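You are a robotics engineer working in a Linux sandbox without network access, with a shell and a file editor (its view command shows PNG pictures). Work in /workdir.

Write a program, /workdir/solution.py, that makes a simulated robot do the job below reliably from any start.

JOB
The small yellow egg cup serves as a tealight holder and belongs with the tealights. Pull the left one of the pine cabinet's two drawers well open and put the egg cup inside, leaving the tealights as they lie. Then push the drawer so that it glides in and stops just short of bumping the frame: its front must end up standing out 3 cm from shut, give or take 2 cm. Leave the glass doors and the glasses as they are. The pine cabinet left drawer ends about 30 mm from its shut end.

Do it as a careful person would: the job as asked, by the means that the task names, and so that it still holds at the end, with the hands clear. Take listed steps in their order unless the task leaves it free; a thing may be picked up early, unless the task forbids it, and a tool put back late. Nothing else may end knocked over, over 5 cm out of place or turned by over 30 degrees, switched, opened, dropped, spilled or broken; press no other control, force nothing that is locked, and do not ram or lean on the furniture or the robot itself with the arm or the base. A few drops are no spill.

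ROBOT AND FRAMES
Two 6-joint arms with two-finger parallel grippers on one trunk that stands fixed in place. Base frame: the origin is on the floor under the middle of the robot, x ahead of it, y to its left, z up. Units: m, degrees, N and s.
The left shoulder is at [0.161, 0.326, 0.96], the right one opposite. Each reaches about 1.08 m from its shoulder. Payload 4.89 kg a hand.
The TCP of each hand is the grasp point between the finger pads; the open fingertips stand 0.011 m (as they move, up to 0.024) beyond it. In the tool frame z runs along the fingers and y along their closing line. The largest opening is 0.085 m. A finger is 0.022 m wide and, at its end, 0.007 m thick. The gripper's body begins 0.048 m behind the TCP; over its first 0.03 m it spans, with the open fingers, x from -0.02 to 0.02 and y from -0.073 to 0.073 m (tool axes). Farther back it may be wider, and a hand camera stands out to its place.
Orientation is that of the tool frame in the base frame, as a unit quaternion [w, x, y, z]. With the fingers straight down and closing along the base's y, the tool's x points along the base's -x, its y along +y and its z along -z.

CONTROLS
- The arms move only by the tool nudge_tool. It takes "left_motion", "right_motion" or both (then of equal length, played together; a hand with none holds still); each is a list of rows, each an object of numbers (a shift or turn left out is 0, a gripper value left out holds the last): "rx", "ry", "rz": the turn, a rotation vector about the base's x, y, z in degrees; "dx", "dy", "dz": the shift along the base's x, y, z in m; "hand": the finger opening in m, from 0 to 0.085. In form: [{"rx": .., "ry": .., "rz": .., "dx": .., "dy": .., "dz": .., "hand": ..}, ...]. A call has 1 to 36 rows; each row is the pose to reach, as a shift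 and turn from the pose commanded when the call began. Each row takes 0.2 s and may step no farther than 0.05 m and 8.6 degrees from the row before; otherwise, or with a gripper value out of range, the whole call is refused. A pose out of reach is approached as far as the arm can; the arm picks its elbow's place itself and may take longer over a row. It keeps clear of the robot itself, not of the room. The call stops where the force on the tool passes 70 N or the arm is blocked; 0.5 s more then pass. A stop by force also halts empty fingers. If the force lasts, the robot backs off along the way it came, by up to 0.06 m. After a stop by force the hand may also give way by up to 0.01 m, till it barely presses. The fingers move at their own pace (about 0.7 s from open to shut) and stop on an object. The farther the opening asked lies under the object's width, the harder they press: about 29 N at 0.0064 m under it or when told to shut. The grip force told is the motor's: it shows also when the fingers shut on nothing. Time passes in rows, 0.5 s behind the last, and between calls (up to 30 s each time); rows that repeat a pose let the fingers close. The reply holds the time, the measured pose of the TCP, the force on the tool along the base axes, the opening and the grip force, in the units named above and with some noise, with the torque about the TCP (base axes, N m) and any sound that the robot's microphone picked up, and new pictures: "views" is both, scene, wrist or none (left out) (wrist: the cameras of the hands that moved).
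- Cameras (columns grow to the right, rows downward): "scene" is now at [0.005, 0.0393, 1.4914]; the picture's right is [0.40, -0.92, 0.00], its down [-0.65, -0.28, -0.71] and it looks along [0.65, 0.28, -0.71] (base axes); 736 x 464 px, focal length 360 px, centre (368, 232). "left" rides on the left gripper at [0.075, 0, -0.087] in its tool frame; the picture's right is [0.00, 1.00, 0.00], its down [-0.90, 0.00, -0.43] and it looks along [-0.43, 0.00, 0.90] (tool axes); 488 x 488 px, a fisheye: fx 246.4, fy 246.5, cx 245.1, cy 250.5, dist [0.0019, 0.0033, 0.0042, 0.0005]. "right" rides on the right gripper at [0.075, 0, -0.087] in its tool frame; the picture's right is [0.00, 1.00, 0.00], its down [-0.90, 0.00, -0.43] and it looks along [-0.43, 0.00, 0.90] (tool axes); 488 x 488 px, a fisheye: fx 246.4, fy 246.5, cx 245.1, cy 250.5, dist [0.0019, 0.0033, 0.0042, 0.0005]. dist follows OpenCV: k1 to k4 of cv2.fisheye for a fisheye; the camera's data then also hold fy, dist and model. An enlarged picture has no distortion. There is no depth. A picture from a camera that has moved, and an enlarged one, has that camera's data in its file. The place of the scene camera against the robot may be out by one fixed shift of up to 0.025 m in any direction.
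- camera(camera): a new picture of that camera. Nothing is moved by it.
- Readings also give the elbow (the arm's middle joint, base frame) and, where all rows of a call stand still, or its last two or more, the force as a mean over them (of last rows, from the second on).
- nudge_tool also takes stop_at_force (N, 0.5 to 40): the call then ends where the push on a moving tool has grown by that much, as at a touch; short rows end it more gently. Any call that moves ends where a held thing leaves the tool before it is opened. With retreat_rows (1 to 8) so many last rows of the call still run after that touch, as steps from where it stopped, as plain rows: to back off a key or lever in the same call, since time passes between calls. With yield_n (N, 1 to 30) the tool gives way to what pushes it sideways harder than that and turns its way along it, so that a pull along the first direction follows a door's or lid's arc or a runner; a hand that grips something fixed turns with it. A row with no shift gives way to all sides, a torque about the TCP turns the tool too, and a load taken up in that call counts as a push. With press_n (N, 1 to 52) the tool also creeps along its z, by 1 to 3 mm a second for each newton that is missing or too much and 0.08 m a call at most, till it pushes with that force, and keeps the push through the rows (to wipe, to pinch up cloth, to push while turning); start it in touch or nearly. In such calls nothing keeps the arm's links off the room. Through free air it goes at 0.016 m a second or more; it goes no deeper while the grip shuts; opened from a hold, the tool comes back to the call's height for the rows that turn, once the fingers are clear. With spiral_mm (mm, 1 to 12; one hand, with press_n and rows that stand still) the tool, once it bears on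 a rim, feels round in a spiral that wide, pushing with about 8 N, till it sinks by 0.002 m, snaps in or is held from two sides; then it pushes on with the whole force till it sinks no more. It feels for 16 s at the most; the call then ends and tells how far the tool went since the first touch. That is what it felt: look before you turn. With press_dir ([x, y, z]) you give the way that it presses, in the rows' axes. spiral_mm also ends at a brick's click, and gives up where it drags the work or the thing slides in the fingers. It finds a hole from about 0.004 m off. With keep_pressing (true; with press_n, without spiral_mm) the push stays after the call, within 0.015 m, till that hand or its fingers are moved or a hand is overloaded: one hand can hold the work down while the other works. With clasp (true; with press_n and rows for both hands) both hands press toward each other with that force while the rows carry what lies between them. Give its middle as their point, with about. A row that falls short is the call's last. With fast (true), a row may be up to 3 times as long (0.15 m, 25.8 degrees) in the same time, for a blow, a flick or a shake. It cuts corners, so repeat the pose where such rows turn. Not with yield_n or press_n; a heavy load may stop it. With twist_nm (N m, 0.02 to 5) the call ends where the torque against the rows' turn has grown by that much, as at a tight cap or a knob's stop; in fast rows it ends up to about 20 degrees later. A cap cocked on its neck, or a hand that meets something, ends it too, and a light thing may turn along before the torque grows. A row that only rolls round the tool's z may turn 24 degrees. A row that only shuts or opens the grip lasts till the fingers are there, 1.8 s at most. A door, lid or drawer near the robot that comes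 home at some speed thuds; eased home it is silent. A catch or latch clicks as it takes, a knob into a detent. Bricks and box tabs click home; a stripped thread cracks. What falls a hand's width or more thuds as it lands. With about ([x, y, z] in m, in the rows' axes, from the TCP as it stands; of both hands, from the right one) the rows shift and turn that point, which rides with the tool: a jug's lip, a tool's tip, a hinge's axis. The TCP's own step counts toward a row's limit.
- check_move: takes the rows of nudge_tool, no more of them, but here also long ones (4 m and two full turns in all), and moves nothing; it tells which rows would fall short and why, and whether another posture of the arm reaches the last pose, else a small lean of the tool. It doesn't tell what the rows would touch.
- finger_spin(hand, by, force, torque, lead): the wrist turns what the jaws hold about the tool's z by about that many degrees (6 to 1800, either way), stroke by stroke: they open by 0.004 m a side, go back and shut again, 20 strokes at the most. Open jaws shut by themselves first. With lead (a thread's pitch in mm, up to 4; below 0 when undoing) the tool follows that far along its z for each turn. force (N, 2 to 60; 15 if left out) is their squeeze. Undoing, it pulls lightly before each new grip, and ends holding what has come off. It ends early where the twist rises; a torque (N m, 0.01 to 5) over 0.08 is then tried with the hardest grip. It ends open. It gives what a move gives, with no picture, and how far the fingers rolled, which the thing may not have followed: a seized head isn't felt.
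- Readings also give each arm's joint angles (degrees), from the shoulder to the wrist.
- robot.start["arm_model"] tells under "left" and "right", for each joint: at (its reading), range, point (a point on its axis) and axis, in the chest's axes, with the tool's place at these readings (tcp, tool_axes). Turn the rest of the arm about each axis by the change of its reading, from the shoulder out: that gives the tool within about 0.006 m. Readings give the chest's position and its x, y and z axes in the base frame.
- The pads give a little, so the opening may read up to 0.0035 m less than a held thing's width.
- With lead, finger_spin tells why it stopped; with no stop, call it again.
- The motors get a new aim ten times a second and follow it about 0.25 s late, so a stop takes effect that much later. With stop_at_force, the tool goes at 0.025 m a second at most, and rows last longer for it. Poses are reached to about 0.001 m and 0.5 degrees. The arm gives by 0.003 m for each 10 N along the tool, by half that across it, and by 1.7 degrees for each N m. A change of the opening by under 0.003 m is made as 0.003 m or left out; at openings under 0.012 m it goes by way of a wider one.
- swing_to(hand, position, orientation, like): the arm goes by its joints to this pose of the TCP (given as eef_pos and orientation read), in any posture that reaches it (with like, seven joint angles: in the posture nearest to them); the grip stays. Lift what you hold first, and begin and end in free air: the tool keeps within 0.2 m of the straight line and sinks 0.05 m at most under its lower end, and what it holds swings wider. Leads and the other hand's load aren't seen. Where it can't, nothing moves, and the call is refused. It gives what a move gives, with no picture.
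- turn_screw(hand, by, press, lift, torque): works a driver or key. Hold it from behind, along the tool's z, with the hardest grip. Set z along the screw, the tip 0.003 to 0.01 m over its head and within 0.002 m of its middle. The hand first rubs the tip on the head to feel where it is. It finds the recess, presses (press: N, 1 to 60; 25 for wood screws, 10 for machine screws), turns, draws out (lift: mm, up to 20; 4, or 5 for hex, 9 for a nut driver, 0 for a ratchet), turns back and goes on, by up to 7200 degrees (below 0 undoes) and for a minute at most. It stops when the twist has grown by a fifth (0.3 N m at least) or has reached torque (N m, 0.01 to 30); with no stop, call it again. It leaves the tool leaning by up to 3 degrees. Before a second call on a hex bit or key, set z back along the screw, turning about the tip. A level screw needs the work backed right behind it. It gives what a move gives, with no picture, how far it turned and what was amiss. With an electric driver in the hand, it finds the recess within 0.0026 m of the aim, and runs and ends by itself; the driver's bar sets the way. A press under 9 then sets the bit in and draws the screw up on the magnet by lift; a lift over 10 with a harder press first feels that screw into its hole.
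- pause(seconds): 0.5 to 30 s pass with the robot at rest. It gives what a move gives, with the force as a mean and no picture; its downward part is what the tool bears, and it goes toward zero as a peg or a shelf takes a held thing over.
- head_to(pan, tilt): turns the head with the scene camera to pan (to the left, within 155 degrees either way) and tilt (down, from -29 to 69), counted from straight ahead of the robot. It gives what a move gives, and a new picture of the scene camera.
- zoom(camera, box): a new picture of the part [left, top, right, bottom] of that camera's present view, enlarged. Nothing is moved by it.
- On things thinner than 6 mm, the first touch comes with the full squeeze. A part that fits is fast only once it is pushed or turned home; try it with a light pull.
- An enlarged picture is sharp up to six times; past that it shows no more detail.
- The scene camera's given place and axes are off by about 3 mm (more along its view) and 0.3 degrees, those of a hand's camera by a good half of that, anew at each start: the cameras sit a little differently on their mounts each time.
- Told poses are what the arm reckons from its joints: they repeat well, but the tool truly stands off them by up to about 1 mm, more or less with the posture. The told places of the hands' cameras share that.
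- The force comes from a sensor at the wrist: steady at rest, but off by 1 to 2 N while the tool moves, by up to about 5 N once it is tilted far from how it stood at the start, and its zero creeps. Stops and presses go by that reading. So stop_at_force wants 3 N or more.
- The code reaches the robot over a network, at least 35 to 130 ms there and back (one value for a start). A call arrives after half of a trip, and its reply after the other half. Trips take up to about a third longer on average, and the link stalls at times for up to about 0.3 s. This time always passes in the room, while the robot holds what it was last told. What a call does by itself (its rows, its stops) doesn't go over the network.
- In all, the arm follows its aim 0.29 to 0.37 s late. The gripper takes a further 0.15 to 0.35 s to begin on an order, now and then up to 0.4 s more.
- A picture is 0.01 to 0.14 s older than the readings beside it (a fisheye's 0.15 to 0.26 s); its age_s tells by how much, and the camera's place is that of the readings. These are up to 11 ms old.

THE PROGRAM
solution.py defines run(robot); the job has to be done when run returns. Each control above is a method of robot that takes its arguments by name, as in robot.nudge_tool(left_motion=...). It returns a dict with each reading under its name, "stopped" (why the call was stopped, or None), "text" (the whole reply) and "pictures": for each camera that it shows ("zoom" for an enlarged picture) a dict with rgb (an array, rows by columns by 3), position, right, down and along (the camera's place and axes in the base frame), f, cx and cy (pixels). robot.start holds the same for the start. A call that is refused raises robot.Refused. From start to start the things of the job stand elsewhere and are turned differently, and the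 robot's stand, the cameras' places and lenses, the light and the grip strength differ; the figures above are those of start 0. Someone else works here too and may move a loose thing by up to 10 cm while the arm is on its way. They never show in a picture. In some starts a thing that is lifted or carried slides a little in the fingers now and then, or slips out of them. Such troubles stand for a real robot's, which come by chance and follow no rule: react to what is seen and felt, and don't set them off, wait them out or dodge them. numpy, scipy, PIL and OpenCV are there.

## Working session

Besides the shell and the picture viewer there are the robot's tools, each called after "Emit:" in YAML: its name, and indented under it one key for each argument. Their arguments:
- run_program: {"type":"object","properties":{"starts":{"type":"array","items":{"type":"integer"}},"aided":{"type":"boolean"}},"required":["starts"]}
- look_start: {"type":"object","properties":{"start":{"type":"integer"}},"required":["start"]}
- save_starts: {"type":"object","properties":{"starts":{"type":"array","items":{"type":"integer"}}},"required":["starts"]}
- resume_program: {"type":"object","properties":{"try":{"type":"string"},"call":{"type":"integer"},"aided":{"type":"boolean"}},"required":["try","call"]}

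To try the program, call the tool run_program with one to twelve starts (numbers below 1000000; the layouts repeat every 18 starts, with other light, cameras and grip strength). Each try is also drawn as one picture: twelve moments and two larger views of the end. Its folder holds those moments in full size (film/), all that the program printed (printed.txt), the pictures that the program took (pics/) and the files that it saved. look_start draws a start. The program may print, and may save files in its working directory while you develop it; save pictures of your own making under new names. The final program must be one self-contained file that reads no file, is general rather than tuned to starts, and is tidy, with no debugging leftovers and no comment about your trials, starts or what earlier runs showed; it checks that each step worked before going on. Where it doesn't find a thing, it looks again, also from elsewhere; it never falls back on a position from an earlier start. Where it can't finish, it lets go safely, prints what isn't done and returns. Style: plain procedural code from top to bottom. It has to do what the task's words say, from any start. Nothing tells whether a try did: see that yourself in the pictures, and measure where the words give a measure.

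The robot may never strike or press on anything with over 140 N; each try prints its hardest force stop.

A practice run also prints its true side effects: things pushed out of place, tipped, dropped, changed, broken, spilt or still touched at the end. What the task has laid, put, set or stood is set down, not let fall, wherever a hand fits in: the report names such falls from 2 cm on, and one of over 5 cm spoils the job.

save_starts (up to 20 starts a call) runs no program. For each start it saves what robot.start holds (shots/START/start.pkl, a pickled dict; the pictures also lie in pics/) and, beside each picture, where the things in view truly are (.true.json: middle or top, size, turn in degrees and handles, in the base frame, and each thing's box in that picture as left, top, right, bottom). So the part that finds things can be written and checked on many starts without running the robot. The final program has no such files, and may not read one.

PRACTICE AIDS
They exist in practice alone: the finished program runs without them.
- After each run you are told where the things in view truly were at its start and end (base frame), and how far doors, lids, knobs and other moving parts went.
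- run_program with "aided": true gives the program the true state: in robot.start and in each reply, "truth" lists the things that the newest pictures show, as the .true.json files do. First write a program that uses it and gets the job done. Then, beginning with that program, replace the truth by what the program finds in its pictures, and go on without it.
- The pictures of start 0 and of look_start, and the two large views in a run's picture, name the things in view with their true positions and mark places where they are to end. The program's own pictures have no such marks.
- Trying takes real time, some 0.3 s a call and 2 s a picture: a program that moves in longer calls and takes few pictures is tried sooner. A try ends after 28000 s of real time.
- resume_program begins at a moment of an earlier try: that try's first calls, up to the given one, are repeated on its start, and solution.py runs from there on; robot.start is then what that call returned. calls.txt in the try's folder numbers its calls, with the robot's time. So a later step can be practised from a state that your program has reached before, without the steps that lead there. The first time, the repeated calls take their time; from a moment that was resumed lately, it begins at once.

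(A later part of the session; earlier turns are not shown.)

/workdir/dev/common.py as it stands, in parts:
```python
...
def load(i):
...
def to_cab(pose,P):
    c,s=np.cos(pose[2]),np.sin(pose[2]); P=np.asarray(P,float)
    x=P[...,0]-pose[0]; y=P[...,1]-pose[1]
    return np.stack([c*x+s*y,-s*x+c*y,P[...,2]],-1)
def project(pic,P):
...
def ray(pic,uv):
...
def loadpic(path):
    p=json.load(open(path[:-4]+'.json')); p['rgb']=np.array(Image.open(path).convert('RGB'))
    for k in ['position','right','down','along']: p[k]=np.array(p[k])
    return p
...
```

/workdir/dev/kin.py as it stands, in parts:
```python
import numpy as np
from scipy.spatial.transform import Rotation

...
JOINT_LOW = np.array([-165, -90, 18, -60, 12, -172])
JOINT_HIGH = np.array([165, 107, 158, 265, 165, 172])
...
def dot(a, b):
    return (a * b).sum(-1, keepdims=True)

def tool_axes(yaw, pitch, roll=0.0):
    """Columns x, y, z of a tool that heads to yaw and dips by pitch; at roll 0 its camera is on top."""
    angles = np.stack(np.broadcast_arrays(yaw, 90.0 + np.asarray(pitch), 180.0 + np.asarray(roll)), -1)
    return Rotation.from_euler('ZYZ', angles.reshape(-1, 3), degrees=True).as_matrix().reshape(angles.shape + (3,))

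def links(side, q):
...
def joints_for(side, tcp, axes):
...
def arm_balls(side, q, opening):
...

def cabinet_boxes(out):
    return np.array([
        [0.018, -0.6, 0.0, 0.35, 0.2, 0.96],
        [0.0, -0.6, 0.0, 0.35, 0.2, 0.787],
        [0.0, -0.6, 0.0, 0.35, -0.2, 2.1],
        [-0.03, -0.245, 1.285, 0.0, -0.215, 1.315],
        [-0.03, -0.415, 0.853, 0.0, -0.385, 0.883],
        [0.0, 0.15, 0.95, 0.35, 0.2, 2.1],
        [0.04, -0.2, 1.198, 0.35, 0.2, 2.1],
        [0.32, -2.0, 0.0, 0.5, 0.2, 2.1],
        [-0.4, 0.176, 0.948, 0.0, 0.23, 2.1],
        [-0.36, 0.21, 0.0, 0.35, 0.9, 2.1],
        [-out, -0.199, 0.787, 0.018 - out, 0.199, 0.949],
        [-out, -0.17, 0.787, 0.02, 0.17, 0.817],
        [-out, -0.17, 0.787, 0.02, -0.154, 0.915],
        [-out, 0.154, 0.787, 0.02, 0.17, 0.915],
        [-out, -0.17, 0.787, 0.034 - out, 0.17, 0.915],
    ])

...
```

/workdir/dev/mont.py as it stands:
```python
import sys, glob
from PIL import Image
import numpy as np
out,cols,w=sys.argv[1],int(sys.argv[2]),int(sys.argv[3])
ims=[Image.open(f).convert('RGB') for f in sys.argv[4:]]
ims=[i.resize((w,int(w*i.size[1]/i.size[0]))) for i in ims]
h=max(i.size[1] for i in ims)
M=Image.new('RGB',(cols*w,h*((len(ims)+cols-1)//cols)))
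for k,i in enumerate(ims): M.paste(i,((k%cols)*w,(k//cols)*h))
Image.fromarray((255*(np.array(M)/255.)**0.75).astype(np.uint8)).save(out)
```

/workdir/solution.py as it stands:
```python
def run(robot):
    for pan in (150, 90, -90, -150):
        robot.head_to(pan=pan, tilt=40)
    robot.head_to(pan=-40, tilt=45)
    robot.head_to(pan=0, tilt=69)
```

```bash
cd /workdir/dev; python3 - <<'E'
s=open('kin.py').read()
s=s[:s.index('def cabinet_boxes')]
s+='''
FIXED_BOXES = np.array([
    [0.018, -0.6, 0.0, 0.35, 0.2, 0.96],
    [0.0, -0.6, 0.0, 0.35, 0.2, 0.787],
    [0.0, -0.6, 0.0, 0.35, -0.2, 2.1],
    [-0.03, -0.245, 1.285, 0.0, -0.215, 1.315],
    [-0.03, -0.415, 0.853, 0.0, -0.385, 0.883],
    [0.0, 0.15, 0.95, 0.35, 0.2, 2.1],
    [0.04, -0.2, 1.198, 0.35, 0.2, 2.1],
    [0.32, -2.0, 0.0, 0.5, 0.2, 2.1],
    [-0.4, 0.176, 0.948, 0.0, 0.23, 2.1],
    [-0.3, 0.23, 0.0, 0.35, 0.9, 2.1]])
DRAWER_BOXES = np.array([
    [0.0, -0.199, 0.787, 0.018, 0.199, 0.949],
    [-0.029, -0.014, 0.854, 0.0, 0.014, 0.882],
    [0.0, -0.17, 0.787, 0.3, 0.17, 0.817],
    [0.0, -0.17, 0.787, 0.3, -0.154, 0.915],
    [0.0, 0.154, 0.787, 0.3, 0.17, 0.915],
    [0.0, -0.17, 0.787, 0.034, 0.17, 0.915]])
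ROBOT_BOXES = np.array([
    [-0.12, -0.59, 0.0, 0.19, 0.59, 0.8],
    [-0.1, -0.03, 0.8, -0.04, 0.03, 1.45],
    [-0.13, -0.09, 1.4, 0.04, 0.09, 1.6],
    [-2, -2, 0, -0.38, 2, 3], [-2, 0.73, 0, 0.1, 2, 3], [-2, -2, 0, 0.1, -0.73, 3]])
OTHER = {'left': 'right', 'right': 'left'}
REST = np.array([40.0, -30, 75, 45, 90, 0])


def spin(axis, degrees):
    angles = np.asarray(degrees, float)
    return Rotation.from_euler(axis, angles.reshape(-1, 1), degrees=True).as_matrix().reshape(angles.shape + (3, 3))

def to_cabinet(cab, p):
    return (np.asarray(p) - [cab[0], cab[1], 0]) @ spin('z', cab[2])

def to_base(cab, p):
    return np.asarray(p) @ spin('z', -cab[2]) + [cab[0], cab[1], 0]

def box_gap(p, boxes):
    d = np.maximum(boxes[:, :3] - p[..., None, :], p[..., None, :] - boxes[:, 3:])
    return (np.linalg.norm(np.maximum(d, 0), axis=-1) + np.minimum(d.max(-1), 0)).min(-1)

def ball_gap(p, r, p2, r2):
    square = dot(p, p) + np.swapaxes(dot(p2, p2), -1, -2) - 2 * p @ np.swapaxes(p2, -1, -2)
    return (np.sqrt(np.maximum(square, 0)) - r[:, None] - r2).min((-1, -2))

def joints(job, side):
    return np.delete(job['now'][side + '_joint angles'], 2)

def clearance(job, side, q, opening, out=None, touch=0.0, other=None, parts=False):
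    out = np.broadcast_to(job['out'] if out is None else out, q.shape[:-1])
    gaps = np.full(q.shape[:-1], -1.0)
    ok = ((q >= JOINT_LOW) & (q <= JOINT_HIGH)).all(-1)
    p, r = arm_balls(side, q[ok], opening)
    c = to_cabinet(job['cab'], p)
    room = np.minimum(box_gap(c, FIXED_BOXES), box_gap(c + out[ok][:, None, None] * [1, 0, 0], DRAWER_BOXES)) - r
    room = (room + touch * (r < 0.013)).min(-1)
    other = arm_balls(OTHER[side], joints(job, OTHER[side]) if other is None else other, 0.085)
    body = np.min([(box_gap(p[:, 4:], ROBOT_BOXES) - r[4:]).min(-1), ball_gap(p, r, *other),
                   ball_gap(p[:, :13], r[:13], p[:, 28:], r[28:]), ball_gap(p[:, 13:28], r[13:28], p[:, 37:], r[37:]) + 0.02], 0)
    gaps[ok] = np.minimum(room, body)
    if parts:
        return room, body
    return gaps

def pose_joints(job, side, tcp, axes):
    return joints_for(side, to_base(job['cab'], tcp), spin('z', job['cab'][2]) @ axes)

def route(job, side, goal, opening, margin=0.03):
    ends = np.array([joints(job, side), goal])
    end_gaps = clearance(job, side, np.clip(ends, JOINT_LOW, JOINT_HIGH), opening)
    weight = np.array([1, 1, 0.8, 0.5, 0.5, 0.2])

    def line(a, b):
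        return np.linspace(a, b, int(np.linalg.norm((b - a) * weight) / 1.5) + 2)

    def free_run(a, b):
        q = line(a, b)
        near = end_gaps - 0.003 + 0.0005 * np.linalg.norm((q[:, None] - ends) * weight, axis=-1)
        good = clearance(job, side, np.clip(q, JOINT_LOW, JOINT_HIGH), opening) >= np.minimum(margin, near.min(-1))
        return q[:max(1, np.cumprod(good).sum())], good.all()

    rng = np.random.default_rng(0)
    trees = [[[ends[0]]], [[ends[1]]]]
    path = list(ends) if free_run(*ends)[1] else None
    for turn in range(1500):
        if path is not None:
            break
        aim = np.clip(rng.uniform(ends.min(0) - 50, ends.max(0) + 50), JOINT_LOW, JOINT_HIGH)
        grown = [None, None]
        for k in (turn % 2, 1 - turn % 2):
            branch = min(trees[k], key=lambda b: np.linalg.norm((b[-1] - aim) * weight))
            run, whole = free_run(branch[-1], aim)
            aim = run[-1] if whole else run[int(0.7 * (len(run) - 1))]
            grown[k] = branch + [aim]
            trees[k].append(grown[k])
        if whole:
            path = grown[0] + grown[1][::-1]
    if path is None:
        return None
    path = np.concatenate([line(a, b) for a, b in zip(path, path[1:])])
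    for _ in range(60):
        i, j = np.sort(rng.integers(len(path), size=2))
        run, whole = free_run(path[i], path[j])
        if whole and len(run) <= j - i + 1:
            path = np.concatenate([path[:i], run, path[j + 1:]])
    return path

def hand_pose(job, side):
    w, x, y, z = job['now'][side + '_orientation']
    return np.array(job['now'][side + '_eef_pos']), Rotation.from_quat([x, y, z, w]).as_matrix()

def follow(job, side, tcps, axes, step=0.04, hand=None, **options):
    turns = Rotation.from_matrix(axes)
    length = np.maximum(np.linalg.norm(np.diff(tcps, axis=0), axis=1) / step, np.degrees((turns[1:] * turns[:-1].inv()).magnitude()) / 7)
    mark = np.concatenate([[0], np.cumsum(length + 1e-6)])
    calls = int(mark[-1] / 22) + 1
    for k in range(calls):
        t = np.linspace(0, 1, int(1.5 * mark[-1] / calls) + 3)[1:]
        at = np.minimum(mark[-1] * (k + t * t * (3 - 2 * t)) / calls, mark[-1])
        p0, r0 = hand_pose(job, side)
        shifts = np.stack([np.interp(at, mark, tcps[:, i]) for i in range(3)], 1) - p0
        rolls = (Slerp(mark, turns)(at) * Rotation.from_matrix(r0).inv()).as_rotvec(degrees=True)
        rows = [dict(zip(('dx', 'dy', 'dz', 'rx', 'ry', 'rz'), map(float, row))) for row in np.hstack([shifts, rolls])]
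        if hand is not None:
            rows[0]['hand'] = hand
        job['now'] = job['robot'].nudge_tool(**{side + '_motion': rows}, **options)
        miss = np.linalg.norm(hand_pose(job, side)[0] - p0 - shifts[-1])
        if job['now']['stopped'] or miss > 0.008:
            print('short', side, job['now']['stopped'], miss, job['now']['text'][:300])
            return False
    return True

def travel(job, side, goal, opening):
    path = route(job, side, goal, opening)
    if path is None:
        print('no route')
        return False
    tcps, axes, _ = links(side, path)
    return follow(job, side, tcps, axes, hand=opening)

def move(job, side, tcp, axes=None, **options):
    p0, r0 = hand_pose(job, side)
    r1 = r0 if axes is None else spin('z', job['cab'][2]) @ axes
    return follow(job, side, np.array([p0, to_base(job['cab'], tcp)]), np.array([r0, r1]), **options)

def grip(job, side, opening):
    job['now'] = job['robot'].nudge_tool(**{side + '_motion': [{'hand': opening}] * 2})
    return job['now'][side + '_grip_width']
'''
s=s.replace("import Rotation","import Rotation, Slerp")
open('kin.py','w').write(s)
E
cat > explore1.py <<'E'

def brief(job, side, tag):
    n = job['now']
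    print(tag, n['time_s'], to_cabinet(job['cab'], n[side + '_eef_pos']).round(4), 'F', n[side + '_wrist_force'], 'w', n[side + '_grip_width'], n[side + '_grasp_force'], n[side + '_joint angles'], n['stopped'])

def run(robot):
    d = [t for t in robot.start['truth'] if t['name'] == 'pine cabinet left drawer'][0]
    yaw = np.arctan2(-d['axis'][1], -d['axis'][0])
    o = np.array(d['handles'][0][:2]) + 0.022 * np.array([np.cos(yaw), np.sin(yaw)])
    job = {'robot': robot, 'now': robot.start, 'cab': np.array([o[0], o[1], np.degrees(yaw)]), 'out': 0.0}
    travel(job, 'right', REST, 0.085); brief(job, 'right', 'rest')
    robot.camera(camera='scene')
    R = tool_axes(-3, 25, 0)
    P = np.array([-0.022, 0, 0.868]) - 0.006 * R[:, 2]
    q = pose_joints(job, 'left', P - 0.15 * R[:, 2], R); print(q, clearance(job, 'left', q[None], 0.06))
    travel(job, 'left', q, 0.06); brief(job, 'left', 'pre')
    robot.camera(camera='left')
    move(job, 'left', P - 0.06 * R[:, 2], R, step=0.02, views='wrist')
    move(job, 'left', P, R, step=0.01); brief(job, 'left', 'at')
    grip(job, 'left', 0.0); brief(job, 'left', 'grip')
    robot.camera(camera='left')
    for o in (0.02, 0.1, 0.2):
        move(job, 'left', P - [o, 0, 0], step=0.02); brief(job, 'left', 'pull')
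    job['out'] = 0.2
    grip(job, 'left', 0.06); brief(job, 'left', 'open')
    move(job, 'left', P - [0.2, 0, 0] - 0.06 * R[:, 2], step=0.02, views='both')
    R = tool_axes(-5, 60, 0)
    q = pose_joints(job, 'left', np.array([-0.14, 0, 1.02]), R); print(q, clearance(job, 'left', q[None], 0.085))
    travel(job, 'left', q, 0.085); brief(job, 'left', 'view')
    r = robot.camera(camera='left')
    print([t for t in r['truth'] if 'tealight' in t['name'] or 'drawer' in t['name']])
    robot.zoom(camera='left', box=[100, 60, 390, 350])
    robot.camera(camera='scene')
E
cat kin.py explore1.py > ../solution.py
cat > a9.py <<'E'
from common import load
from kin import *
import time
for i in range(18):
    s,th,pose=load(i); job={'now':s,'cab':np.array([pose[0],pose[1],np.degrees(pose[2])]),'out':0.}
    t=time.time()
    o=[]
    for side in ['right','left']:
        o.append(np.round(clearance(job,side,np.array([joints(job,side),REST]),.085,parts=True),3).T.tolist())
        p=route(job,side,REST,.085); o.append(None if p is None else len(p))
    print(i,o,round(time.time()-t,1))
s,th,pose=load(0); job={'now':s,'cab':np.array([pose[0],pose[1],np.degrees(pose[2])]),'out':0.}
p,R=hand_pose(job,'right')
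print(clearance(job,'right',joints_for('right',p+np.array([[-.2,0,0],[-.242,0,0]]),np.array([R,R])),.085,parts=True))
E
python3 a9.py
```

```text
0 [[[0.055, 0.093], [0.366, 0.064]], 32, [[0.014, 0.043], [0.14, 0.064]], 61] 0.4
1 [[[0.057, 0.093], [0.174, 0.064]], 23, [[0.081, 0.093], [0.423, 0.064]], 33] 0.3
2 [[[0.059, 0.093], [0.174, 0.064]], 23, [[0.091, 0.093], [0.423, 0.064]], 33] 0.3
3 [[[0.052, 0.093], [0.22, 0.064]], 32, [[0.107, 0.093], [0.461, 0.064]], 33] 0.3
4 [[[0.051, 0.093], [0.24, 0.064]], 27, [[0.229, 0.093], [0.494, 0.064]], 27] 0.2
5 [[[0.057, 0.093], [0.22, 0.064]], 29, [[0.155, 0.093], [0.461, 0.064]], 28] 0.3
6 [[[0.016, 0.093], [0.157, 0.064]], 24, [[0.104, 0.093], [0.424, 0.064]], 33] 0.3
7 [[[0.05, 0.093], [0.24, 0.064]], 28, [[0.204, 0.093], [0.494, 0.064]], 28] 0.3
8 [[[0.117, 0.093], [0.426, 0.064]], 29, [[0.024, 0.093], [0.204, 0.064]], 53] 0.3
9 [[[0.057, 0.093], [0.174, 0.064]], 23, [[0.039, 0.093], [0.423, 0.064]], 37] 0.3
10 [[[0.058, 0.093], [0.174, 0.064]], 21, [[0.199, 0.093], [0.423, 0.064]], 22] 0.2
11 [[[0.064, 0.093], [0.197, 0.064]], 21, [[0.265, 0.093], [0.457, 0.064]], 20] 0.2
12 [[[0.056, 0.093], [0.196, 0.064]], 27, [[0.213, 0.093], [0.457, 0.064]], 27] 0.3
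13 [[[0.062, 0.093], [0.197, 0.064]], 23, [[0.125, 0.093], [0.457, 0.064]], 35] 0.3
14 [[[0.063, 0.093], [0.377, 0.064]], 31, [[0.07, 0.055], [0.184, 0.064]], 55] 0.3
15 [[[0.057, 0.093], [0.174, 0.064]], 24, [[0.201, 0.093], [0.423, 0.064]], 21] 0.2
16 [[[0.062, 0.093], [0.161, 0.064]], 22, [[0.15, 0.093], [0.392, 0.064]], 23] 0.2
17 [[[0.057, 0.093], [0.174, 0.064]], 22, [[0.154, 0.093], [0.423, 0.064]], 27] 0.2
(array([0.20479969, 0.23476076]), array([0.04056242, 0.00648578]))
```

Emit:
run_program:
  starts: [4]
  aided: true

```text
start 4: the program ran to its end; ended at 33 s after 17 calls; force stops 0; side effects: none; picture: runs/004_start4/film.png
truly, at the start (base frame, m): pine cabinet left drawer middle [0.882, -0.119, 0.851], slid to 0.0 (shut 0.0, open 0.215); egg cup middle [0.857, -0.097, 0.981], turned 147.0 degrees; pine cabinet left drawer inside top [0.927, -0.165, 0.817], turned -135.0 degrees; tumbler middle [0.601, -0.4, 1.265], turned -142.0 degrees; tumbler middle [0.663, -0.335, 1.265], turned -132.0 degrees; tumbler middle [0.538, -0.463, 1.265], turned -130.0 degrees; tumbler middle [0.727, -0.274, 1.265], turned -150.0 degrees; pine cabinet right glass door middle [0.536, -0.338, 1.476], turned to 0.0 degrees (shut 0.0, open 92.0); wine glass middle [0.651, -0.357, 1.055], turned -133.0 degrees; wine glass middle [0.581, -0.425, 1.055], turned -129.0 degrees; wine glass middle [0.721, -0.286, 1.055], turned -131.0 degrees; tumbler middle [0.79, -0.212, 1.265], turned -133.0 degrees; tumbler middle [0.852, -0.15, 1.265], turned -115.0 degrees; pine cabinet left glass door middle [0.807, 0.222, 1.476], turned to 90.0 degrees (shut 0.0, open 92.0)
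truly, at the end (base frame, m): pine cabinet left drawer middle [0.741, 0.022, 0.851], slid to 0.1992 (shut 0.0, open 0.215); egg cup middle [0.857, -0.097, 0.981], turned 147.0 degrees; pine cabinet left drawer inside top [0.786, -0.024, 0.817], turned -135.0 degrees; tealight middle [0.725, 0.048, 0.825], turned -147.0 degrees; tealight middle [0.68, 0.005, 0.825], turned -148.0 degrees; tealight middle [0.766, 0.092, 0.825], turned -145.0 degrees; tealight middle [0.763, -0.003, 0.825], turned -121.0 degrees; tealight middle [0.805, 0.043, 0.825], turned -134.0 degrees; tealight middle [0.636, -0.039, 0.825], turned -119.0 degrees; tealight middle [0.811, 0.134, 0.825], turned -119.0 degrees; tealight middle [0.852, 0.086, 0.825], turned -129.0 degrees; tumbler middle [0.912, -0.087, 1.265], turned -139.0 degrees; wine glass middle [0.721, -0.286, 1.055], turned -131.0 degrees; tumbler middle [0.852, -0.15, 1.265], turned -115.0 degrees; tumbler middle [0.974, -0.024, 1.265], turned -150.0 degrees; tumbler middle [0.79, -0.212, 1.265], turned -133.0 degrees
truly, parts that move: pine cabinet left drawer slides from 0 (shut) to 215 (open) mm: 0 at the start, 0 to 199.2 on the way, 199.2 at the end; pine cabinet right glass door turns from 0 (shut) to 92 (open) degrees: 0 at the start, 0 to 0 on the way, 0 at the end; pine cabinet left glass door turns from 0 (shut) to 92 (open) degrees: 90 at the start, 90 to 90 on the way, 90 at the end; pine cabinet right drawer slides from 0 (shut) to 215 (open) mm: 0 at the start, 0 to 0 on the way, 0 at the end; pine cabinet left lower door turns from 0 (shut) to 92 (open) degrees: 0 at the start, 0 to 0 on the way, 0 at the end
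 0.0604 0.0 [5.8, 38.7, 0.0, 111.5, 208.1, 52.3, 159.1] None
at 17.0 [-2.730e-02  6.000e-04  8.703e-01] F [-2.9, -2.2, -0.2] w 0.0604 0.0 [14.3, 56.2, 0.0, 86.4, 203.4, 60.0, 164.5] None
grip 18.7 [-2.850e-02  7.000e-04  8.703e-01] F [-5.7, -0.5, -0.7] w 0.0276 39.4 [14.2, 56.1, 0.0, 86.6, 203.4, 59.7, 164.3] None
pull 20.0 [-4.540e-02  6.000e-04  8.704e-01] F [2.0, -2.6, -1.7] w 0.0276 39.7 [13.4, 54.7, 0.0, 90.0, 205.3, 59.1, 163.9] None
pull 22.4 [-1.276e-01  4.000e-04  8.703e-01] F [1.2, -2.3, -0.7] w 0.0276 39.9 [8.9, 49.0, 0.0, 105.1, 213.2, 55.3, 161.2] None
pull 24.9 [-2.275e-01  6.000e-04  8.706e-01] F [1.4, -3.3, -1.3] w 0.0276 39.8 [1.5, 43.5, 0.0, 121.6, 221.2, 49.0, 156.1] None
open 27.0 [-2.276e-01  6.000e-04  8.706e-01] F [-2.3, -2.9, -1.3] w 0.06 0.1 [1.5, 43.5, 0.0, 121.7, 221.1, 49.0, 156.1] None
[ 13.64142444  24.61828914  89.30347479 138.85798843  72.75738968
 147.48155074] [0.04406787]
view 32.9 [-1.4030e-01 -6.0000e-04  1.0203e+00] F [-1.1, -1.9, -1.9] w 0.0848 0.1 [13.6, 24.6, 0.0, 89.2, 138.5, 72.6, 147.4] None
[{'name': 'pine cabinet left drawer', 'centre': [0.741, 0.022, 0.851], 'handles': [[0.657, 0.107, 0.868]], 'moves': 'slides', 'axis': [-0.71, 0.71, 0.0], 'now': 0.1992, 'shut_open': [0.0, 0.215]}, {'name': 'pine cabinet left drawer inside', 'top': [0.786, -0.024, 0.817], 'size': [0.309, 0.257], 'yaw': -135.0}, {'name': 'tealight', 'centre': [0.725, 0.048, 0.825], 'size': [0.038, 0.038, 0.016], 'yaw': -147.0, 'tilt': 0, 'foot_top_z': [0.817, 0.833]}, {'name': 'tealight', 'centre': [0.68, 0.005, 0.825], 'size': [0.038, 0.038, 0.016], 'yaw': -148.0, 'tilt': 0, 'foot_top_z': [0.817, 0.833]}, {'name': 'tealight', 'centre': [0.766, 0.092, 0.825], 'size': [0.038, 0.038, 0.016], 'yaw': -145.0, 'tilt': 0, 'foot_top_z': [0.817, 0.833]}, {'name': 'tealight',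 'centre': [0.763, -0.003, 0.825], 'size': [0.038, 0.038, 0.016], 'yaw': -121.0, 'tilt': 0, 'foot_top_z': [0.817, 0.833]}, {'name': 'tealight', 'centre': [0.805, 0.043, 0.825], 'size': [0.038, 0.038, 0.016], 'yaw': -134.0, 'tilt': 0, 'foot_top_z': [0.817, 0.833]}, {'name': 'tealight', 'centre': [0.636, -0.039, 0.825], 'size': [0.038, 0.038, 0.016], 'yaw': -119.0, 'tilt': 0, 'foot_top_z': [0.817, 0.833]}, {'name': 'tealight', 'centre': [0.811, 0.134, 0.825], 'size': [0.038, 0.038, 0.016], 'yaw': -119.0, 'tilt': 0, 'foot_top_z': [0.817, 0.833]}, {'name': 'tealight', 'centre': [0.852, 0.086, 0.825], 'size': [0.038, 0.038, 0.016], 'yaw': -129.0, 'tilt': 0, 'foot_top_z': [0.817, 0.833]}]
```

```bash
cd /workdir; ls runs/004_start4/pics/*.png | xargs -n1 basename | tr '\n' ' '; python3 dev/mont.py pics/z.png 3 488 $(ls runs/004_start4/pics/*.png | grep -v /000_)
```

```text
000_left.png 000_right.png 000_scene.png 002_scene.png 005_left.png 006_left.png 010_left.png 016_left.png 016_scene.png 018_left.png 019_zoom.png 020_scene.png 
```

View /workdir/pics/z.png

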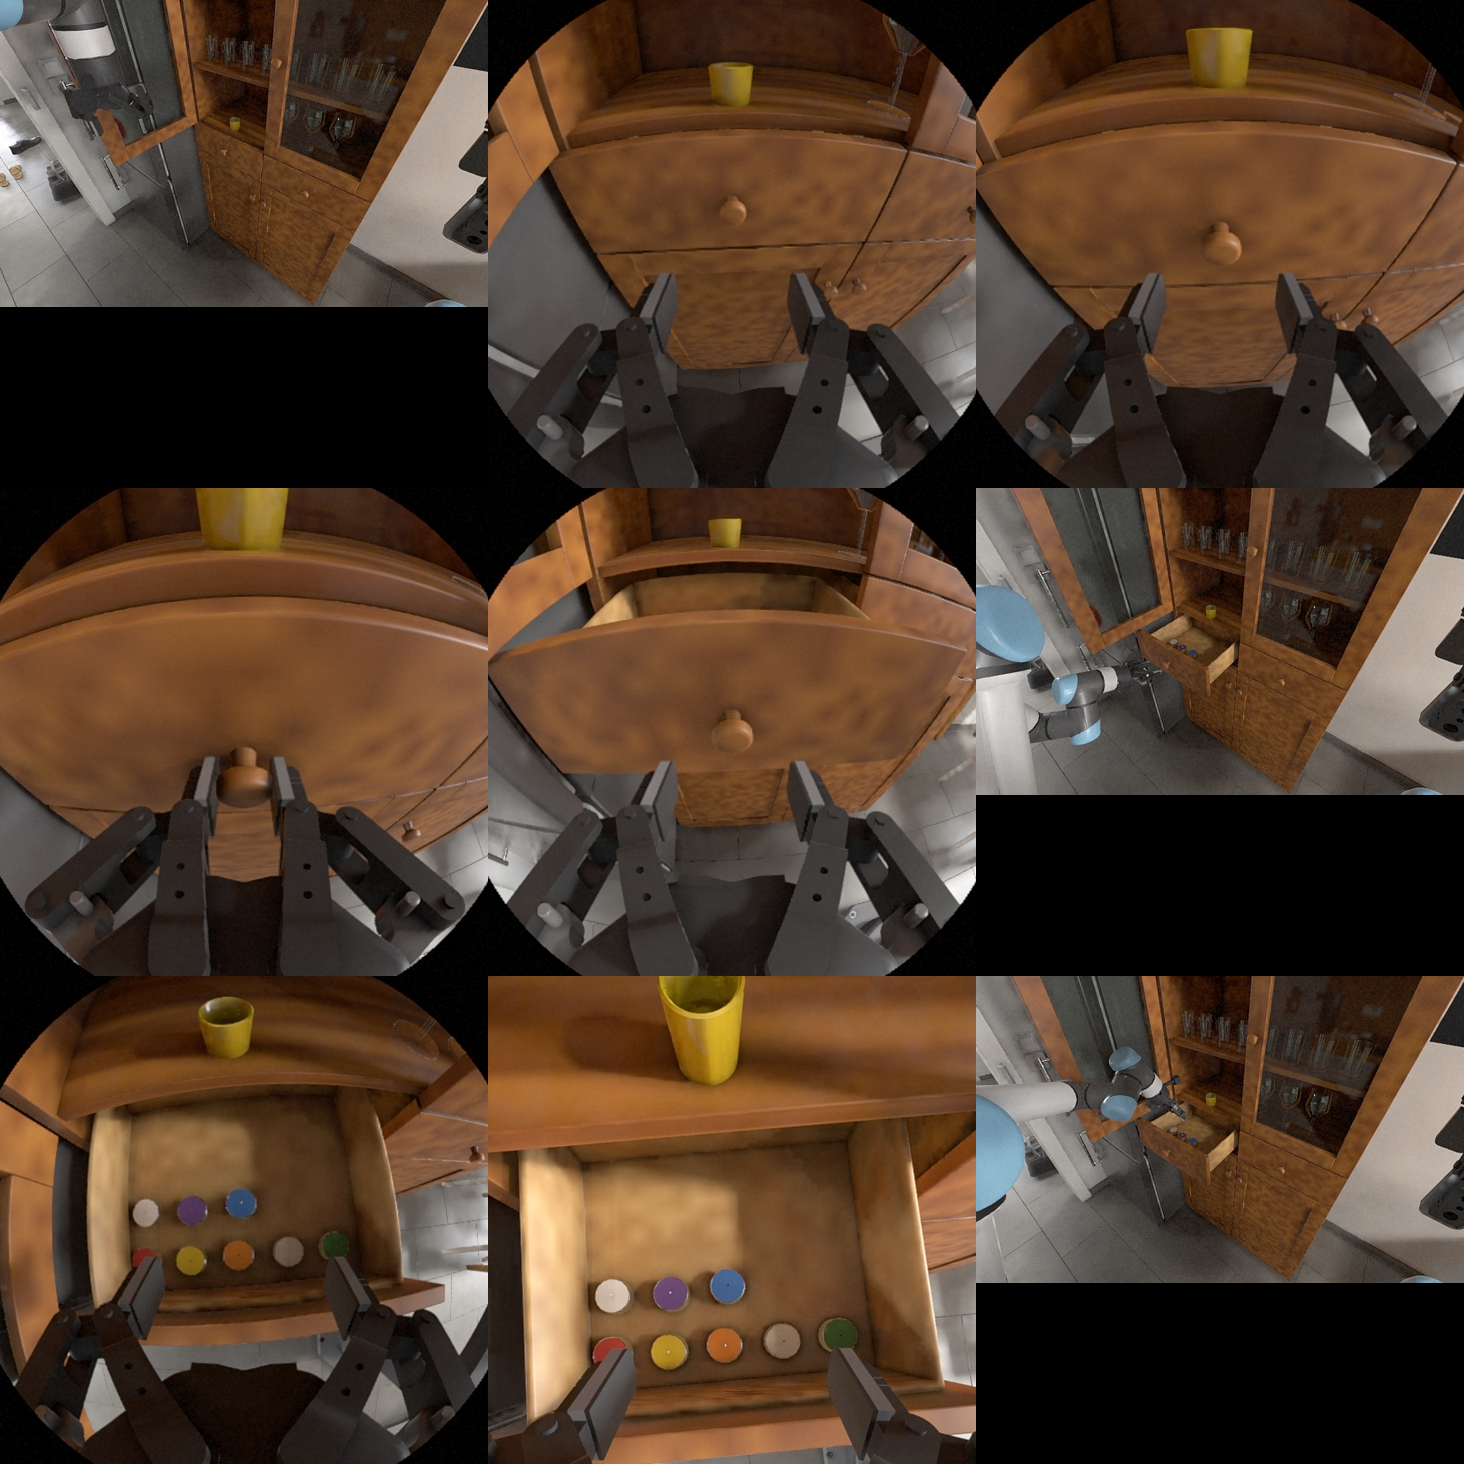

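```bash
cd /workdir/dev
cat > a10.py <<'E'
from common import *
s,th,pose=load(4)
def hit(p,uv,axis,val):
    o=to_cab(pose,p['position']); r=to_cab(pose,p['position']+ray(p,np.array(uv,float)))-o
    return (o+r*(val-o[axis])/r[axis]).round(3)
p=loadpic('../runs/004_start4/pics/019_zoom.png')
print(to_cab(pose,p['position']))
print('floor back corners',hit(p,(583-488,1161-976),2,.817),hit(p,(849-488,1136-976),2,.817),'front right',hit(p,(872-488,1362-976),2,.817))
print('right wall top inner',hit(p,(941-488,1380-976),1,-.1555),hit(p,(906-488,1122-976),1,-.1555),'left',hit(p,(521-488,1200-976),1,.1535))
print('shelf edge',hit(p,(730-488,1110-976),2,.96),hit(p,(730-488,1130-976),2,.942))
p=loadpic('../runs/004_start4/pics/018_left.png')
def draw(im,p,boxes,col):
    for b in boxes:
        c=np.array([[b[i],b[1+j],b[2+k]] for i in (0,3) for j in (0,3) for k in (0,3)])
        for a in range(8):
            for m in (1,2,4):
                if not a&m:
                    uv=project(p,to_base(pose,np.linspace(c[a],c[a|m],40)))*2
                    for u in uv:
                        if np.abs(u).max()<3000: cv2.circle(im,(int(u[0]),int(u[1])),1,col,-1)
from kin import DRAWER_BOXES,FIXED_BOXES
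outs=[]
for f,out in [('018_left',.1992),('005_left',0)]:
    p=loadpic(f'../runs/004_start4/pics/{f}.png')
    im=cv2.resize((255*(p['rgb']/255.)**.7).astype(np.uint8),None,fx=2,fy=2,interpolation=cv2.INTER_CUBIC)
    draw(im,p,DRAWER_BOXES[[0,1,3,4,5] if out else [0,1]]-[out,0,0,out,0,0],(0,255,0))
    draw(im,p,[[.018,-.2,.96,.32,.15,.96],[0,.15,.95,0,.2,1.2],[0,-.2,.95,0,-.2,1.2]],(0,255,255))
    outs.append(im[:760,80:900])
Image.fromarray(np.hstack(outs)).save('../pics/z.png')
E
python3 a10.py
```

```text
[-0.11852008 -0.00247487  1.1325    ]
floor back corners [0.099 0.153 0.817] [ 0.102 -0.163  0.817] front right [-0.164 -0.156  0.817]
right wall top inner [-0.167 -0.156  0.921] [ 0.035 -0.156  0.924] left [0.001 0.154 0.918]
shelf edge [ 0.027 -0.015  0.96 ] [ 0.027 -0.015  0.942]
```

View /workdir/pics/z.png

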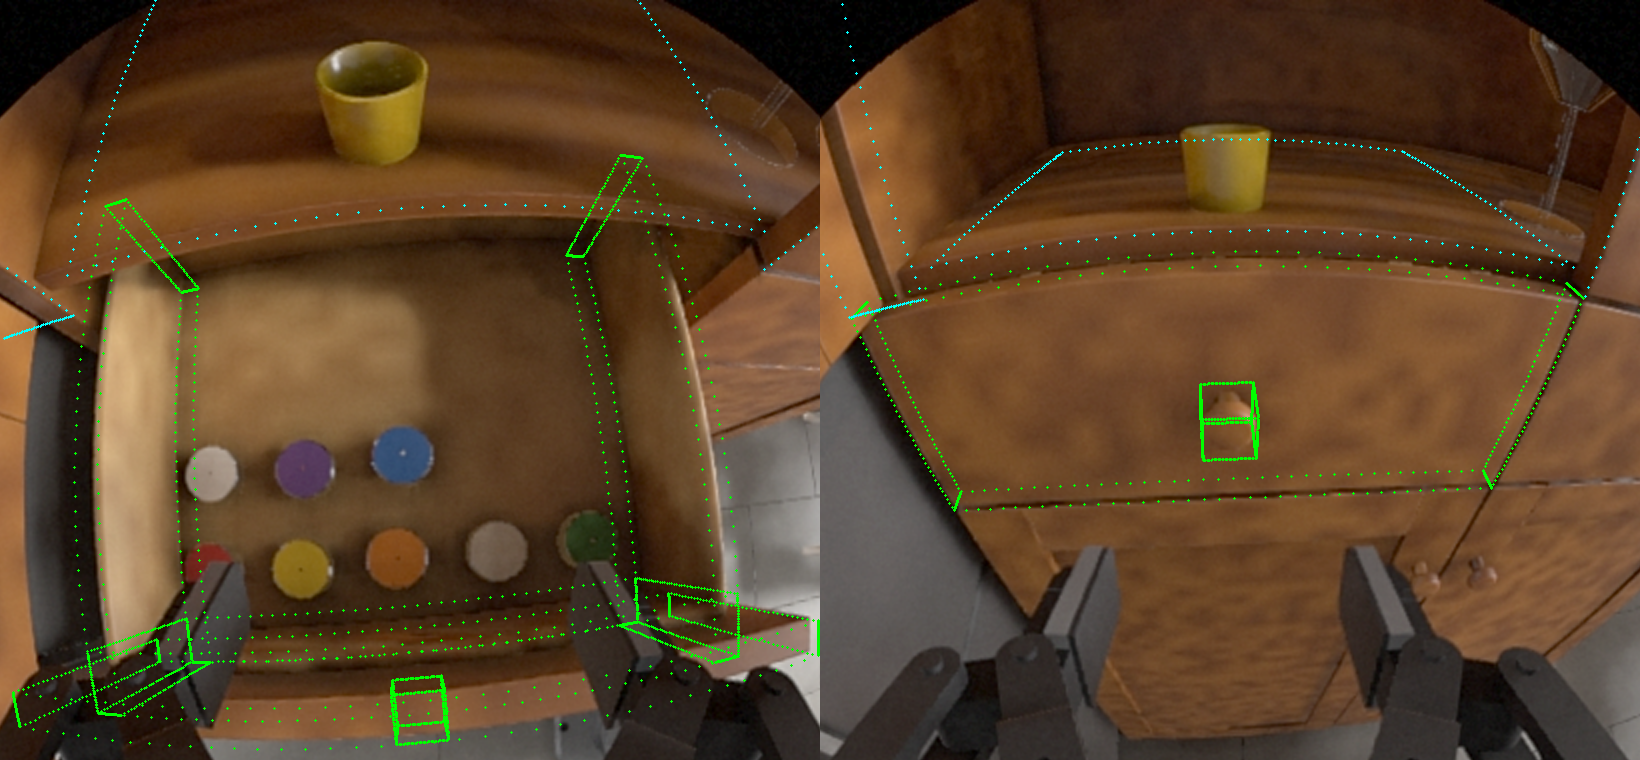

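Emit:
save_starts:
  starts: [18,19,20,21,22,23,24,25,26,27,28,29,30,31,32,33,34,35,36,44]

```text
shots/18: start.pkl, pics/000_scene.true.json, pics/000_right.true.json, pics/000_left.true.json
shots/19: start.pkl, pics/000_scene.true.json, pics/000_right.true.json, pics/000_left.true.json
shots/20: start.pkl, pics/000_scene.true.json, pics/000_right.true.json, pics/000_left.true.json
shots/21: start.pkl, pics/000_scene.true.json, pics/000_right.true.json, pics/000_left.true.json
shots/22: start.pkl, pics/000_scene.true.json, pics/000_right.true.json, pics/000_left.true.json
shots/23: start.pkl, pics/000_scene.true.json, pics/000_right.true.json, pics/000_left.true.json
shots/24: start.pkl, pics/000_scene.true.json, pics/000_right.true.json, pics/000_left.true.json
shots/25: start.pkl, pics/000_scene.true.json, pics/000_right.true.json, pics/000_left.true.json
shots/26: start.pkl, pics/000_scene.true.json, pics/000_right.true.json, pics/000_left.true.json
shots/27: start.pkl, pics/000_scene.true.json, pics/000_right.true.json, pics/000_left.true.json
shots/28: start.pkl, pics/000_scene.true.json, pics/000_right.true.json, pics/000_left.true.json
shots/29: start.pkl, pics/000_scene.true.json, pics/000_right.true.json, pics/000_left.true.json
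shots/30: start.pkl, pics/000_scene.true.json, pics/000_right.true.json, pics/000_left.true.json
shots/31: start.pkl, pics/000_scene.true.json, pics/000_right.true.json, pics/000_left.true.json
shots/32: start.pkl, pics/000_scene.true.json, pics/000_right.true.json, pics/000_left.true.json
shots/33: start.pkl, pics/000_scene.true.json, pics/000_right.true.json, pics/000_left.true.json
shots/34: start.pkl, pics/000_scene.true.json, pics/000_right.true.json, pics/000_left.true.json
shots/35: start.pkl, pics/000_scene.true.json, pics/000_right.true.json, pics/000_left.true.json
shots/36: start.pkl, pics/000_scene.true.json, pics/000_right.true.json, pics/000_left.true.json
shots/44: start.pkl, pics/000_scene.true.json, pics/000_right.true.json, pics/000_left.true.json
```

Emit:
save_starts:
  starts: [50,54,62,68,72,80,86,37,38,39,40,41,42,43,45,46,47,48,49,51]

```text
shots/50: start.pkl, pics/000_scene.true.json, pics/000_right.true.json, pics/000_left.true.json
shots/54: start.pkl, pics/000_scene.true.json, pics/000_right.true.json, pics/000_left.true.json
shots/62: start.pkl, pics/000_scene.true.json, pics/000_right.true.json, pics/000_left.true.json
shots/68: start.pkl, pics/000_scene.true.json, pics/000_right.true.json, pics/000_left.true.json
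shots/72: start.pkl, pics/000_scene.true.json, pics/000_right.true.json, pics/000_left.true.json
shots/80: start.pkl, pics/000_scene.true.json, pics/000_right.true.json, pics/000_left.true.json
shots/86: start.pkl, pics/000_scene.true.json, pics/000_right.true.json, pics/000_left.true.json
shots/37: start.pkl, pics/000_scene.true.json, pics/000_right.true.json, pics/000_left.true.json
shots/38: start.pkl, pics/000_scene.true.json, pics/000_right.true.json, pics/000_left.true.json
shots/39: start.pkl, pics/000_scene.true.json, pics/000_right.true.json, pics/000_left.true.json
shots/40: start.pkl, pics/000_scene.true.json, pics/000_right.true.json, pics/000_left.true.json
shots/41: start.pkl, pics/000_scene.true.json, pics/000_right.true.json, pics/000_left.true.json
shots/42: start.pkl, pics/000_scene.true.json, pics/000_right.true.json, pics/000_left.true.json
shots/43: start.pkl, pics/000_scene.true.json, pics/000_right.true.json, pics/000_left.true.json
shots/45: start.pkl, pics/000_scene.true.json, pics/000_right.true.json, pics/000_left.true.json
shots/46: start.pkl, pics/000_scene.true.json, pics/000_right.true.json, pics/000_left.true.json
shots/47: start.pkl, pics/000_scene.true.json, pics/000_right.true.json, pics/000_left.true.json
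shots/48: start.pkl, pics/000_scene.true.json, pics/000_right.true.json, pics/000_left.true.json
shots/49: start.pkl, pics/000_scene.true.json, pics/000_right.true.json, pics/000_left.true.json
shots/51: start.pkl, pics/000_scene.true.json, pics/000_right.true.json, pics/000_left.true.json
```

```bash
cd /workdir/dev
cat > a11.py <<'E'
from common import *
import os
ids=sorted(int(d) for d in os.listdir('../shots'))
tiles=[]
for i in ids:
    s,th,pose=load(i)
    if i>=18 and i<24: print(i,pose.round(3),to_cab(pose,th['egg cup']['centre']).round(3),s['left_eef_pos'])
vals=[]
for i in ids:
    s,th,pose=load(i)
    for c in ['scene','left','right']:
        p=s['pictures'][c]; rgb=cv2.GaussianBlur(p['rgb'].astype(np.float32),(0,0),1.5)
        uv=project(p,to_base(pose,np.array([[0,-.1,.5],[0,-.3,.5]]))).astype(int)
        for u in uv:
            if 0<=u[0]<rgb.shape[1] and 0<=u[1]<rgb.shape[0]: vals.append(rgb[u[1],u[0]])
v=np.array(vals); c=(v[:,0]-v[:,2])/(v[:,0]+v[:,2]+10)
print(np.percentile(c,[5,10,25,50,75,95]).round(2),np.percentile(v[:,0],[5,50,95]),np.percentile(v[:,1]/v[:,0],[5,50,90]))
for i in [2,11,26,32,41,50]:
    s,th,pose=load(i); row=[]
    for c in ['scene','left','right']:
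        f=s['pictures'][c]['rgb'].astype(np.float32); w=(f[...,0]-f[...,2])/(f[...,0]+f[...,2]+10)
        w=np.clip((w-.25)/.25,0,1); row.append(cv2.resize(w,(int(w.shape[1]*200/w.shape[0]),200)))
    tiles.append(np.hstack(row))
Image.fromarray((255*np.hstack([np.vstack(tiles[:3]),np.vstack(tiles[3:])])).astype(np.uint8)).save('../pics/z.png')
E
python3 a11.py
```

```text
18 [ 0.51  0.44 -0.  ] [ 0.12  -0.032  0.981] [0.3812, 0.4906, 1.2117]
19 [ 0.743 -0.05  -0.785] [ 0.122 -0.007  0.981] [0.4481, 0.1559, 1.2228]
20 [ 0.743 -0.05  -0.785] [ 0.191 -0.047  0.981] [0.4501, 0.15, 1.2463]
21 [ 0.778 -0.085 -0.785] [0.117 0.009 0.981] [0.445, 0.1629, 1.2116]
22 [ 0.814 -0.05  -0.785] [ 0.065 -0.004  0.981] [0.4592, 0.1174, 1.2085]
23 [ 0.778 -0.085 -0.785] [ 0.088 -0.035  0.981] [0.4552, 0.1332, 1.2343]
[0.44 0.47 0.51 0.57 0.6  0.63] [ 45.85332317  69.73053741 104.32160568] [0.45911466 0.53222695 0.57965289]
```

View /workdir/pics/z.png

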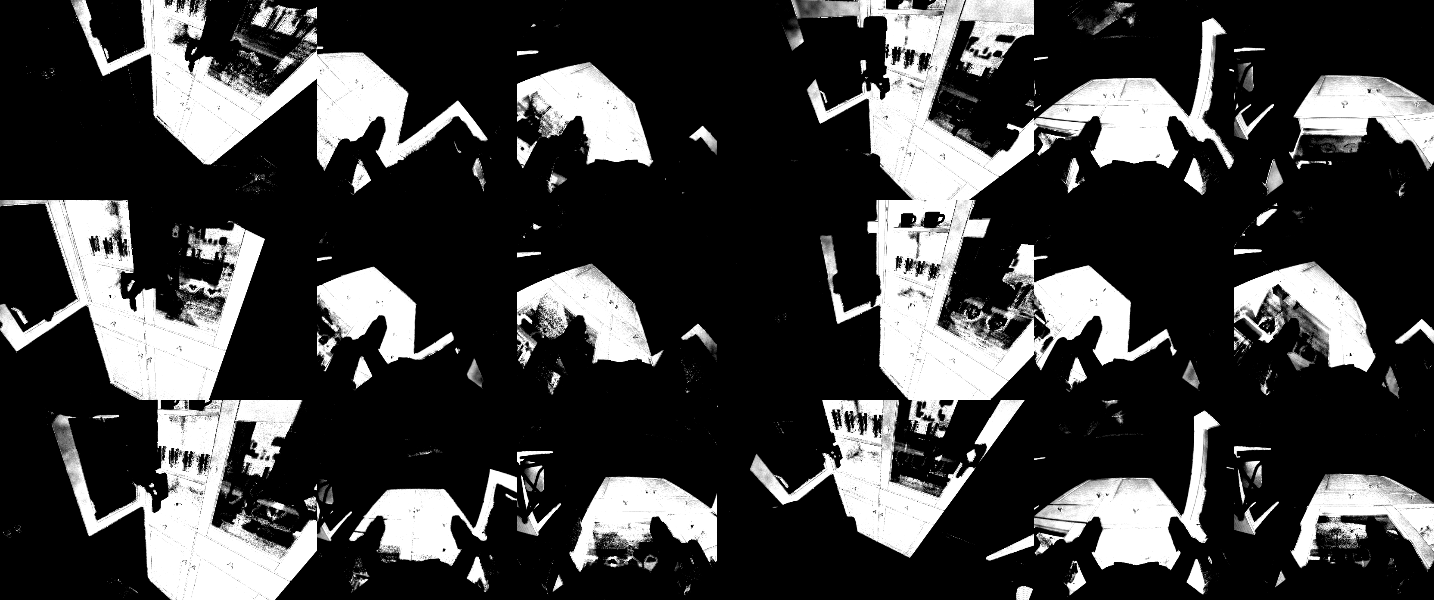

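```bash
cd /workdir/dev; cat > see.py <<'E'
import cv2
from kin import *

def project(pic, p):
    x, y, z = np.moveaxis((p - pic['position']) @ np.array([pic['right'], pic['down'], pic['along']]).T, -1, 0)
    if pic.get('model') == 'fisheye':
        r = np.hypot(x, y) + 1e-9
        t = np.arctan2(r, z)
        scale = t * np.polyval([*pic['dist'][::-1], 1], t * t) / r
    else:
        scale = 1 / np.maximum(z, 1e-3)
    return np.stack([pic['cx'] + pic['f'] * scale * x, pic['cy'] + pic.get('fy', pic['f']) * scale * y], -1) - PIXEL_MIDDLE

PIXEL_MIDDLE = 0.0

def sample(pic, image, p):
    uv = project(pic, p).astype(np.float32)
    return cv2.remap(image, uv.reshape(len(uv), -1, 2), None, cv2.INTER_LINEAR).reshape(p.shape[:-1] + image.shape[2:])

def blur(image, sigma):
    return cv2.GaussianBlur(image, (0, 0), sigma)

def woodiness(pic):
    r, g, b = np.moveaxis(blur(pic['rgb'].astype(np.float32), 0.7), -1, 0)
    return np.clip(((r - b) / (r + b + 10) - 0.15) / 0.3, 0, 1)

def edge_maps(pic, sigma):
    wood = woodiness(pic)
    soft = blur(wood, sigma)
    outline = np.hypot(cv2.Sobel(soft, -1, 1, 0), cv2.Sobel(soft, -1, 0, 1)) * sigma / 3
    light = np.log(blur(pic['rgb'][..., 0].astype(np.float32), 0.6) + 10)
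    dark = cv2.morphologyEx(light, cv2.MORPH_BLACKHAT, np.ones((5, 5)))
    seam = blur(np.clip(dark / 0.3, 0, 1) * (blur(wood, 3) > 0.7), sigma) * sigma
    return outline, seam

def line_points(lines, gap):
    return np.concatenate([np.linspace(a, b, int(np.linalg.norm(np.subtract(a, b)) / gap) + 1) for a, b in lines])

def placed(cabs, points):
    return points @ spin('z', -cabs[:, 2]) + cabs[:, None] * [1, 1, 0]

def grid(*values):
    return np.stack(np.meshgrid(*values, indexing='ij'), -1).reshape(-1, len(values))

EDGE_L, EDGE_R, EDGE_B, SEAM_Y, SEAM_Z = 0.199, -0.599, 0.08, -0.2, 0.786
OUTLINE = [((0, EDGE_L, 0.12), (0, EDGE_L, 0.92)), ((0, EDGE_R, 0.12), (0, EDGE_R, 1.2)), ((0, 0.16, EDGE_B), (0, -0.56, EDGE_B))]
OUTWARD = [(0, 1, 0), (0, -1, 0), (-0.5, 0, -0.8)]
SEAMS = [((0, SEAM_Y, 0.3), (0, SEAM_Y, 0.94)), ((0, 0.18, SEAM_Z), (0, -0.58, SEAM_Z))]

def outline_match(pics, cabs, width):
    score = 0
    for pic in pics:
        wood = woodiness(pic)
        for line, outward in zip(OUTLINE, OUTWARD):
            points, aside = line_points([line], 0.07), width * np.array(outward)
            score = score + (sample(pic, wood, placed(cabs, points - aside)) - 1.5 * sample(pic, wood, placed(cabs, points + aside))).mean(-1)
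    return score

def rough_cabinet(pics):
    cabs = grid(np.arange(0.3, 1.15, 0.04), np.arange(-0.7, 0.9, 0.04), np.arange(-90, 91, 6.0))
    for width, step in ((0.07, 0.015), (0.03, 0.006), (0.015, 0.0)):
        score = sum(outline_match(pics, cabs, k * width) for k in (0.5, 1)) / 2
        cab = cabs[score.argmax()]
        cabs = cab + grid(*[np.arange(-5, 6)] * 3) * [step, step, 130 * step]
    return cab, score.max()

def fine_cabinet(pics, cab, stages=((3, 0.004), (1.5, 0.0015), (1.0, 0.0006))):
    for sigma, step in stages:
        cabs = cab + grid(*[np.arange(-5, 6)] * 3) * [step, step, 130 * step]
        score = 0
        for pic in pics:
            for image, lines in zip(edge_maps(pic, sigma), (OUTLINE, SEAMS)):
                score = score + sample(pic, image, placed(cabs, line_points(lines, 0.015))).sum(-1)
        cab = cabs[score.argmax()]
    return cab, score.max()
E
cat > a12.py <<'E'
import common, os, time, sys
from see import *
ids=sorted(int(d) for d in os.listdir('../shots'))
E=[]
for i in ids:
    s,th,pose=common.load(i); true=np.array([pose[0],pose[1],np.degrees(pose[2])])
    t=time.time(); P=s['pictures']
    c0,s0=rough_cabinet(list(P.values())); t1=time.time()-t
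    c1,s1=fine_cabinet([P['left'],P['right']],c0)
    f=lambda c:np.r_[to_cabinet(true,[c[0],c[1],0])[:2]*1000,c[2]-true[2]]
    E.append(np.r_[i,f(c0),s0,f(c1),s1,t1,time.time()-t])
E=np.array(E); np.set_printoptions(suppress=True,precision=1,linewidth=150)
print('mean',E.mean(0)); print('std',E.std(0)); print('min',E.min(0)); print('max',E.max(0))
print(E[np.argsort(-np.hypot(E[:,5],E[:,6]))[:5]])
E
python3 a12.py
```

```text
mean [ 30.1  -7.5   0.8   0.3   4.7  -1.6  -1.6   0.2 225.9   0.8   1. ]
std [20.   6.5  5.3  0.6  0.6  2.1  2.   0.2 15.8  0.   0. ]
min [  0.  -24.1  -8.5  -0.8   2.9  -7.4  -6.   -0.2 167.5   0.7   0.9]
max [ 86.    5.   13.4   1.8   6.    3.8   2.5   0.8 251.6   1.    1.1]
[[ 13.   -7.9   5.7   0.3   5.3  -7.4   1.7   0.7 242.    0.8   1. ]
 [ 39.   -9.3  -1.4   0.3   5.3  -6.4   2.3  -0.2 223.8   0.8   1. ]
 [ 19.   -9.3  -2.8   1.    4.4   3.8  -5.4   0.  232.2   0.8   1. ]
 [ 42.  -19.9   7.8   0.3   4.3  -1.1  -6.    0.3 228.5   0.8   0.9]
 [ 40.   -1.5  -3.5  -0.1   3.6  -3.3  -4.5   0.1 210.4   0.8   0.9]]
```

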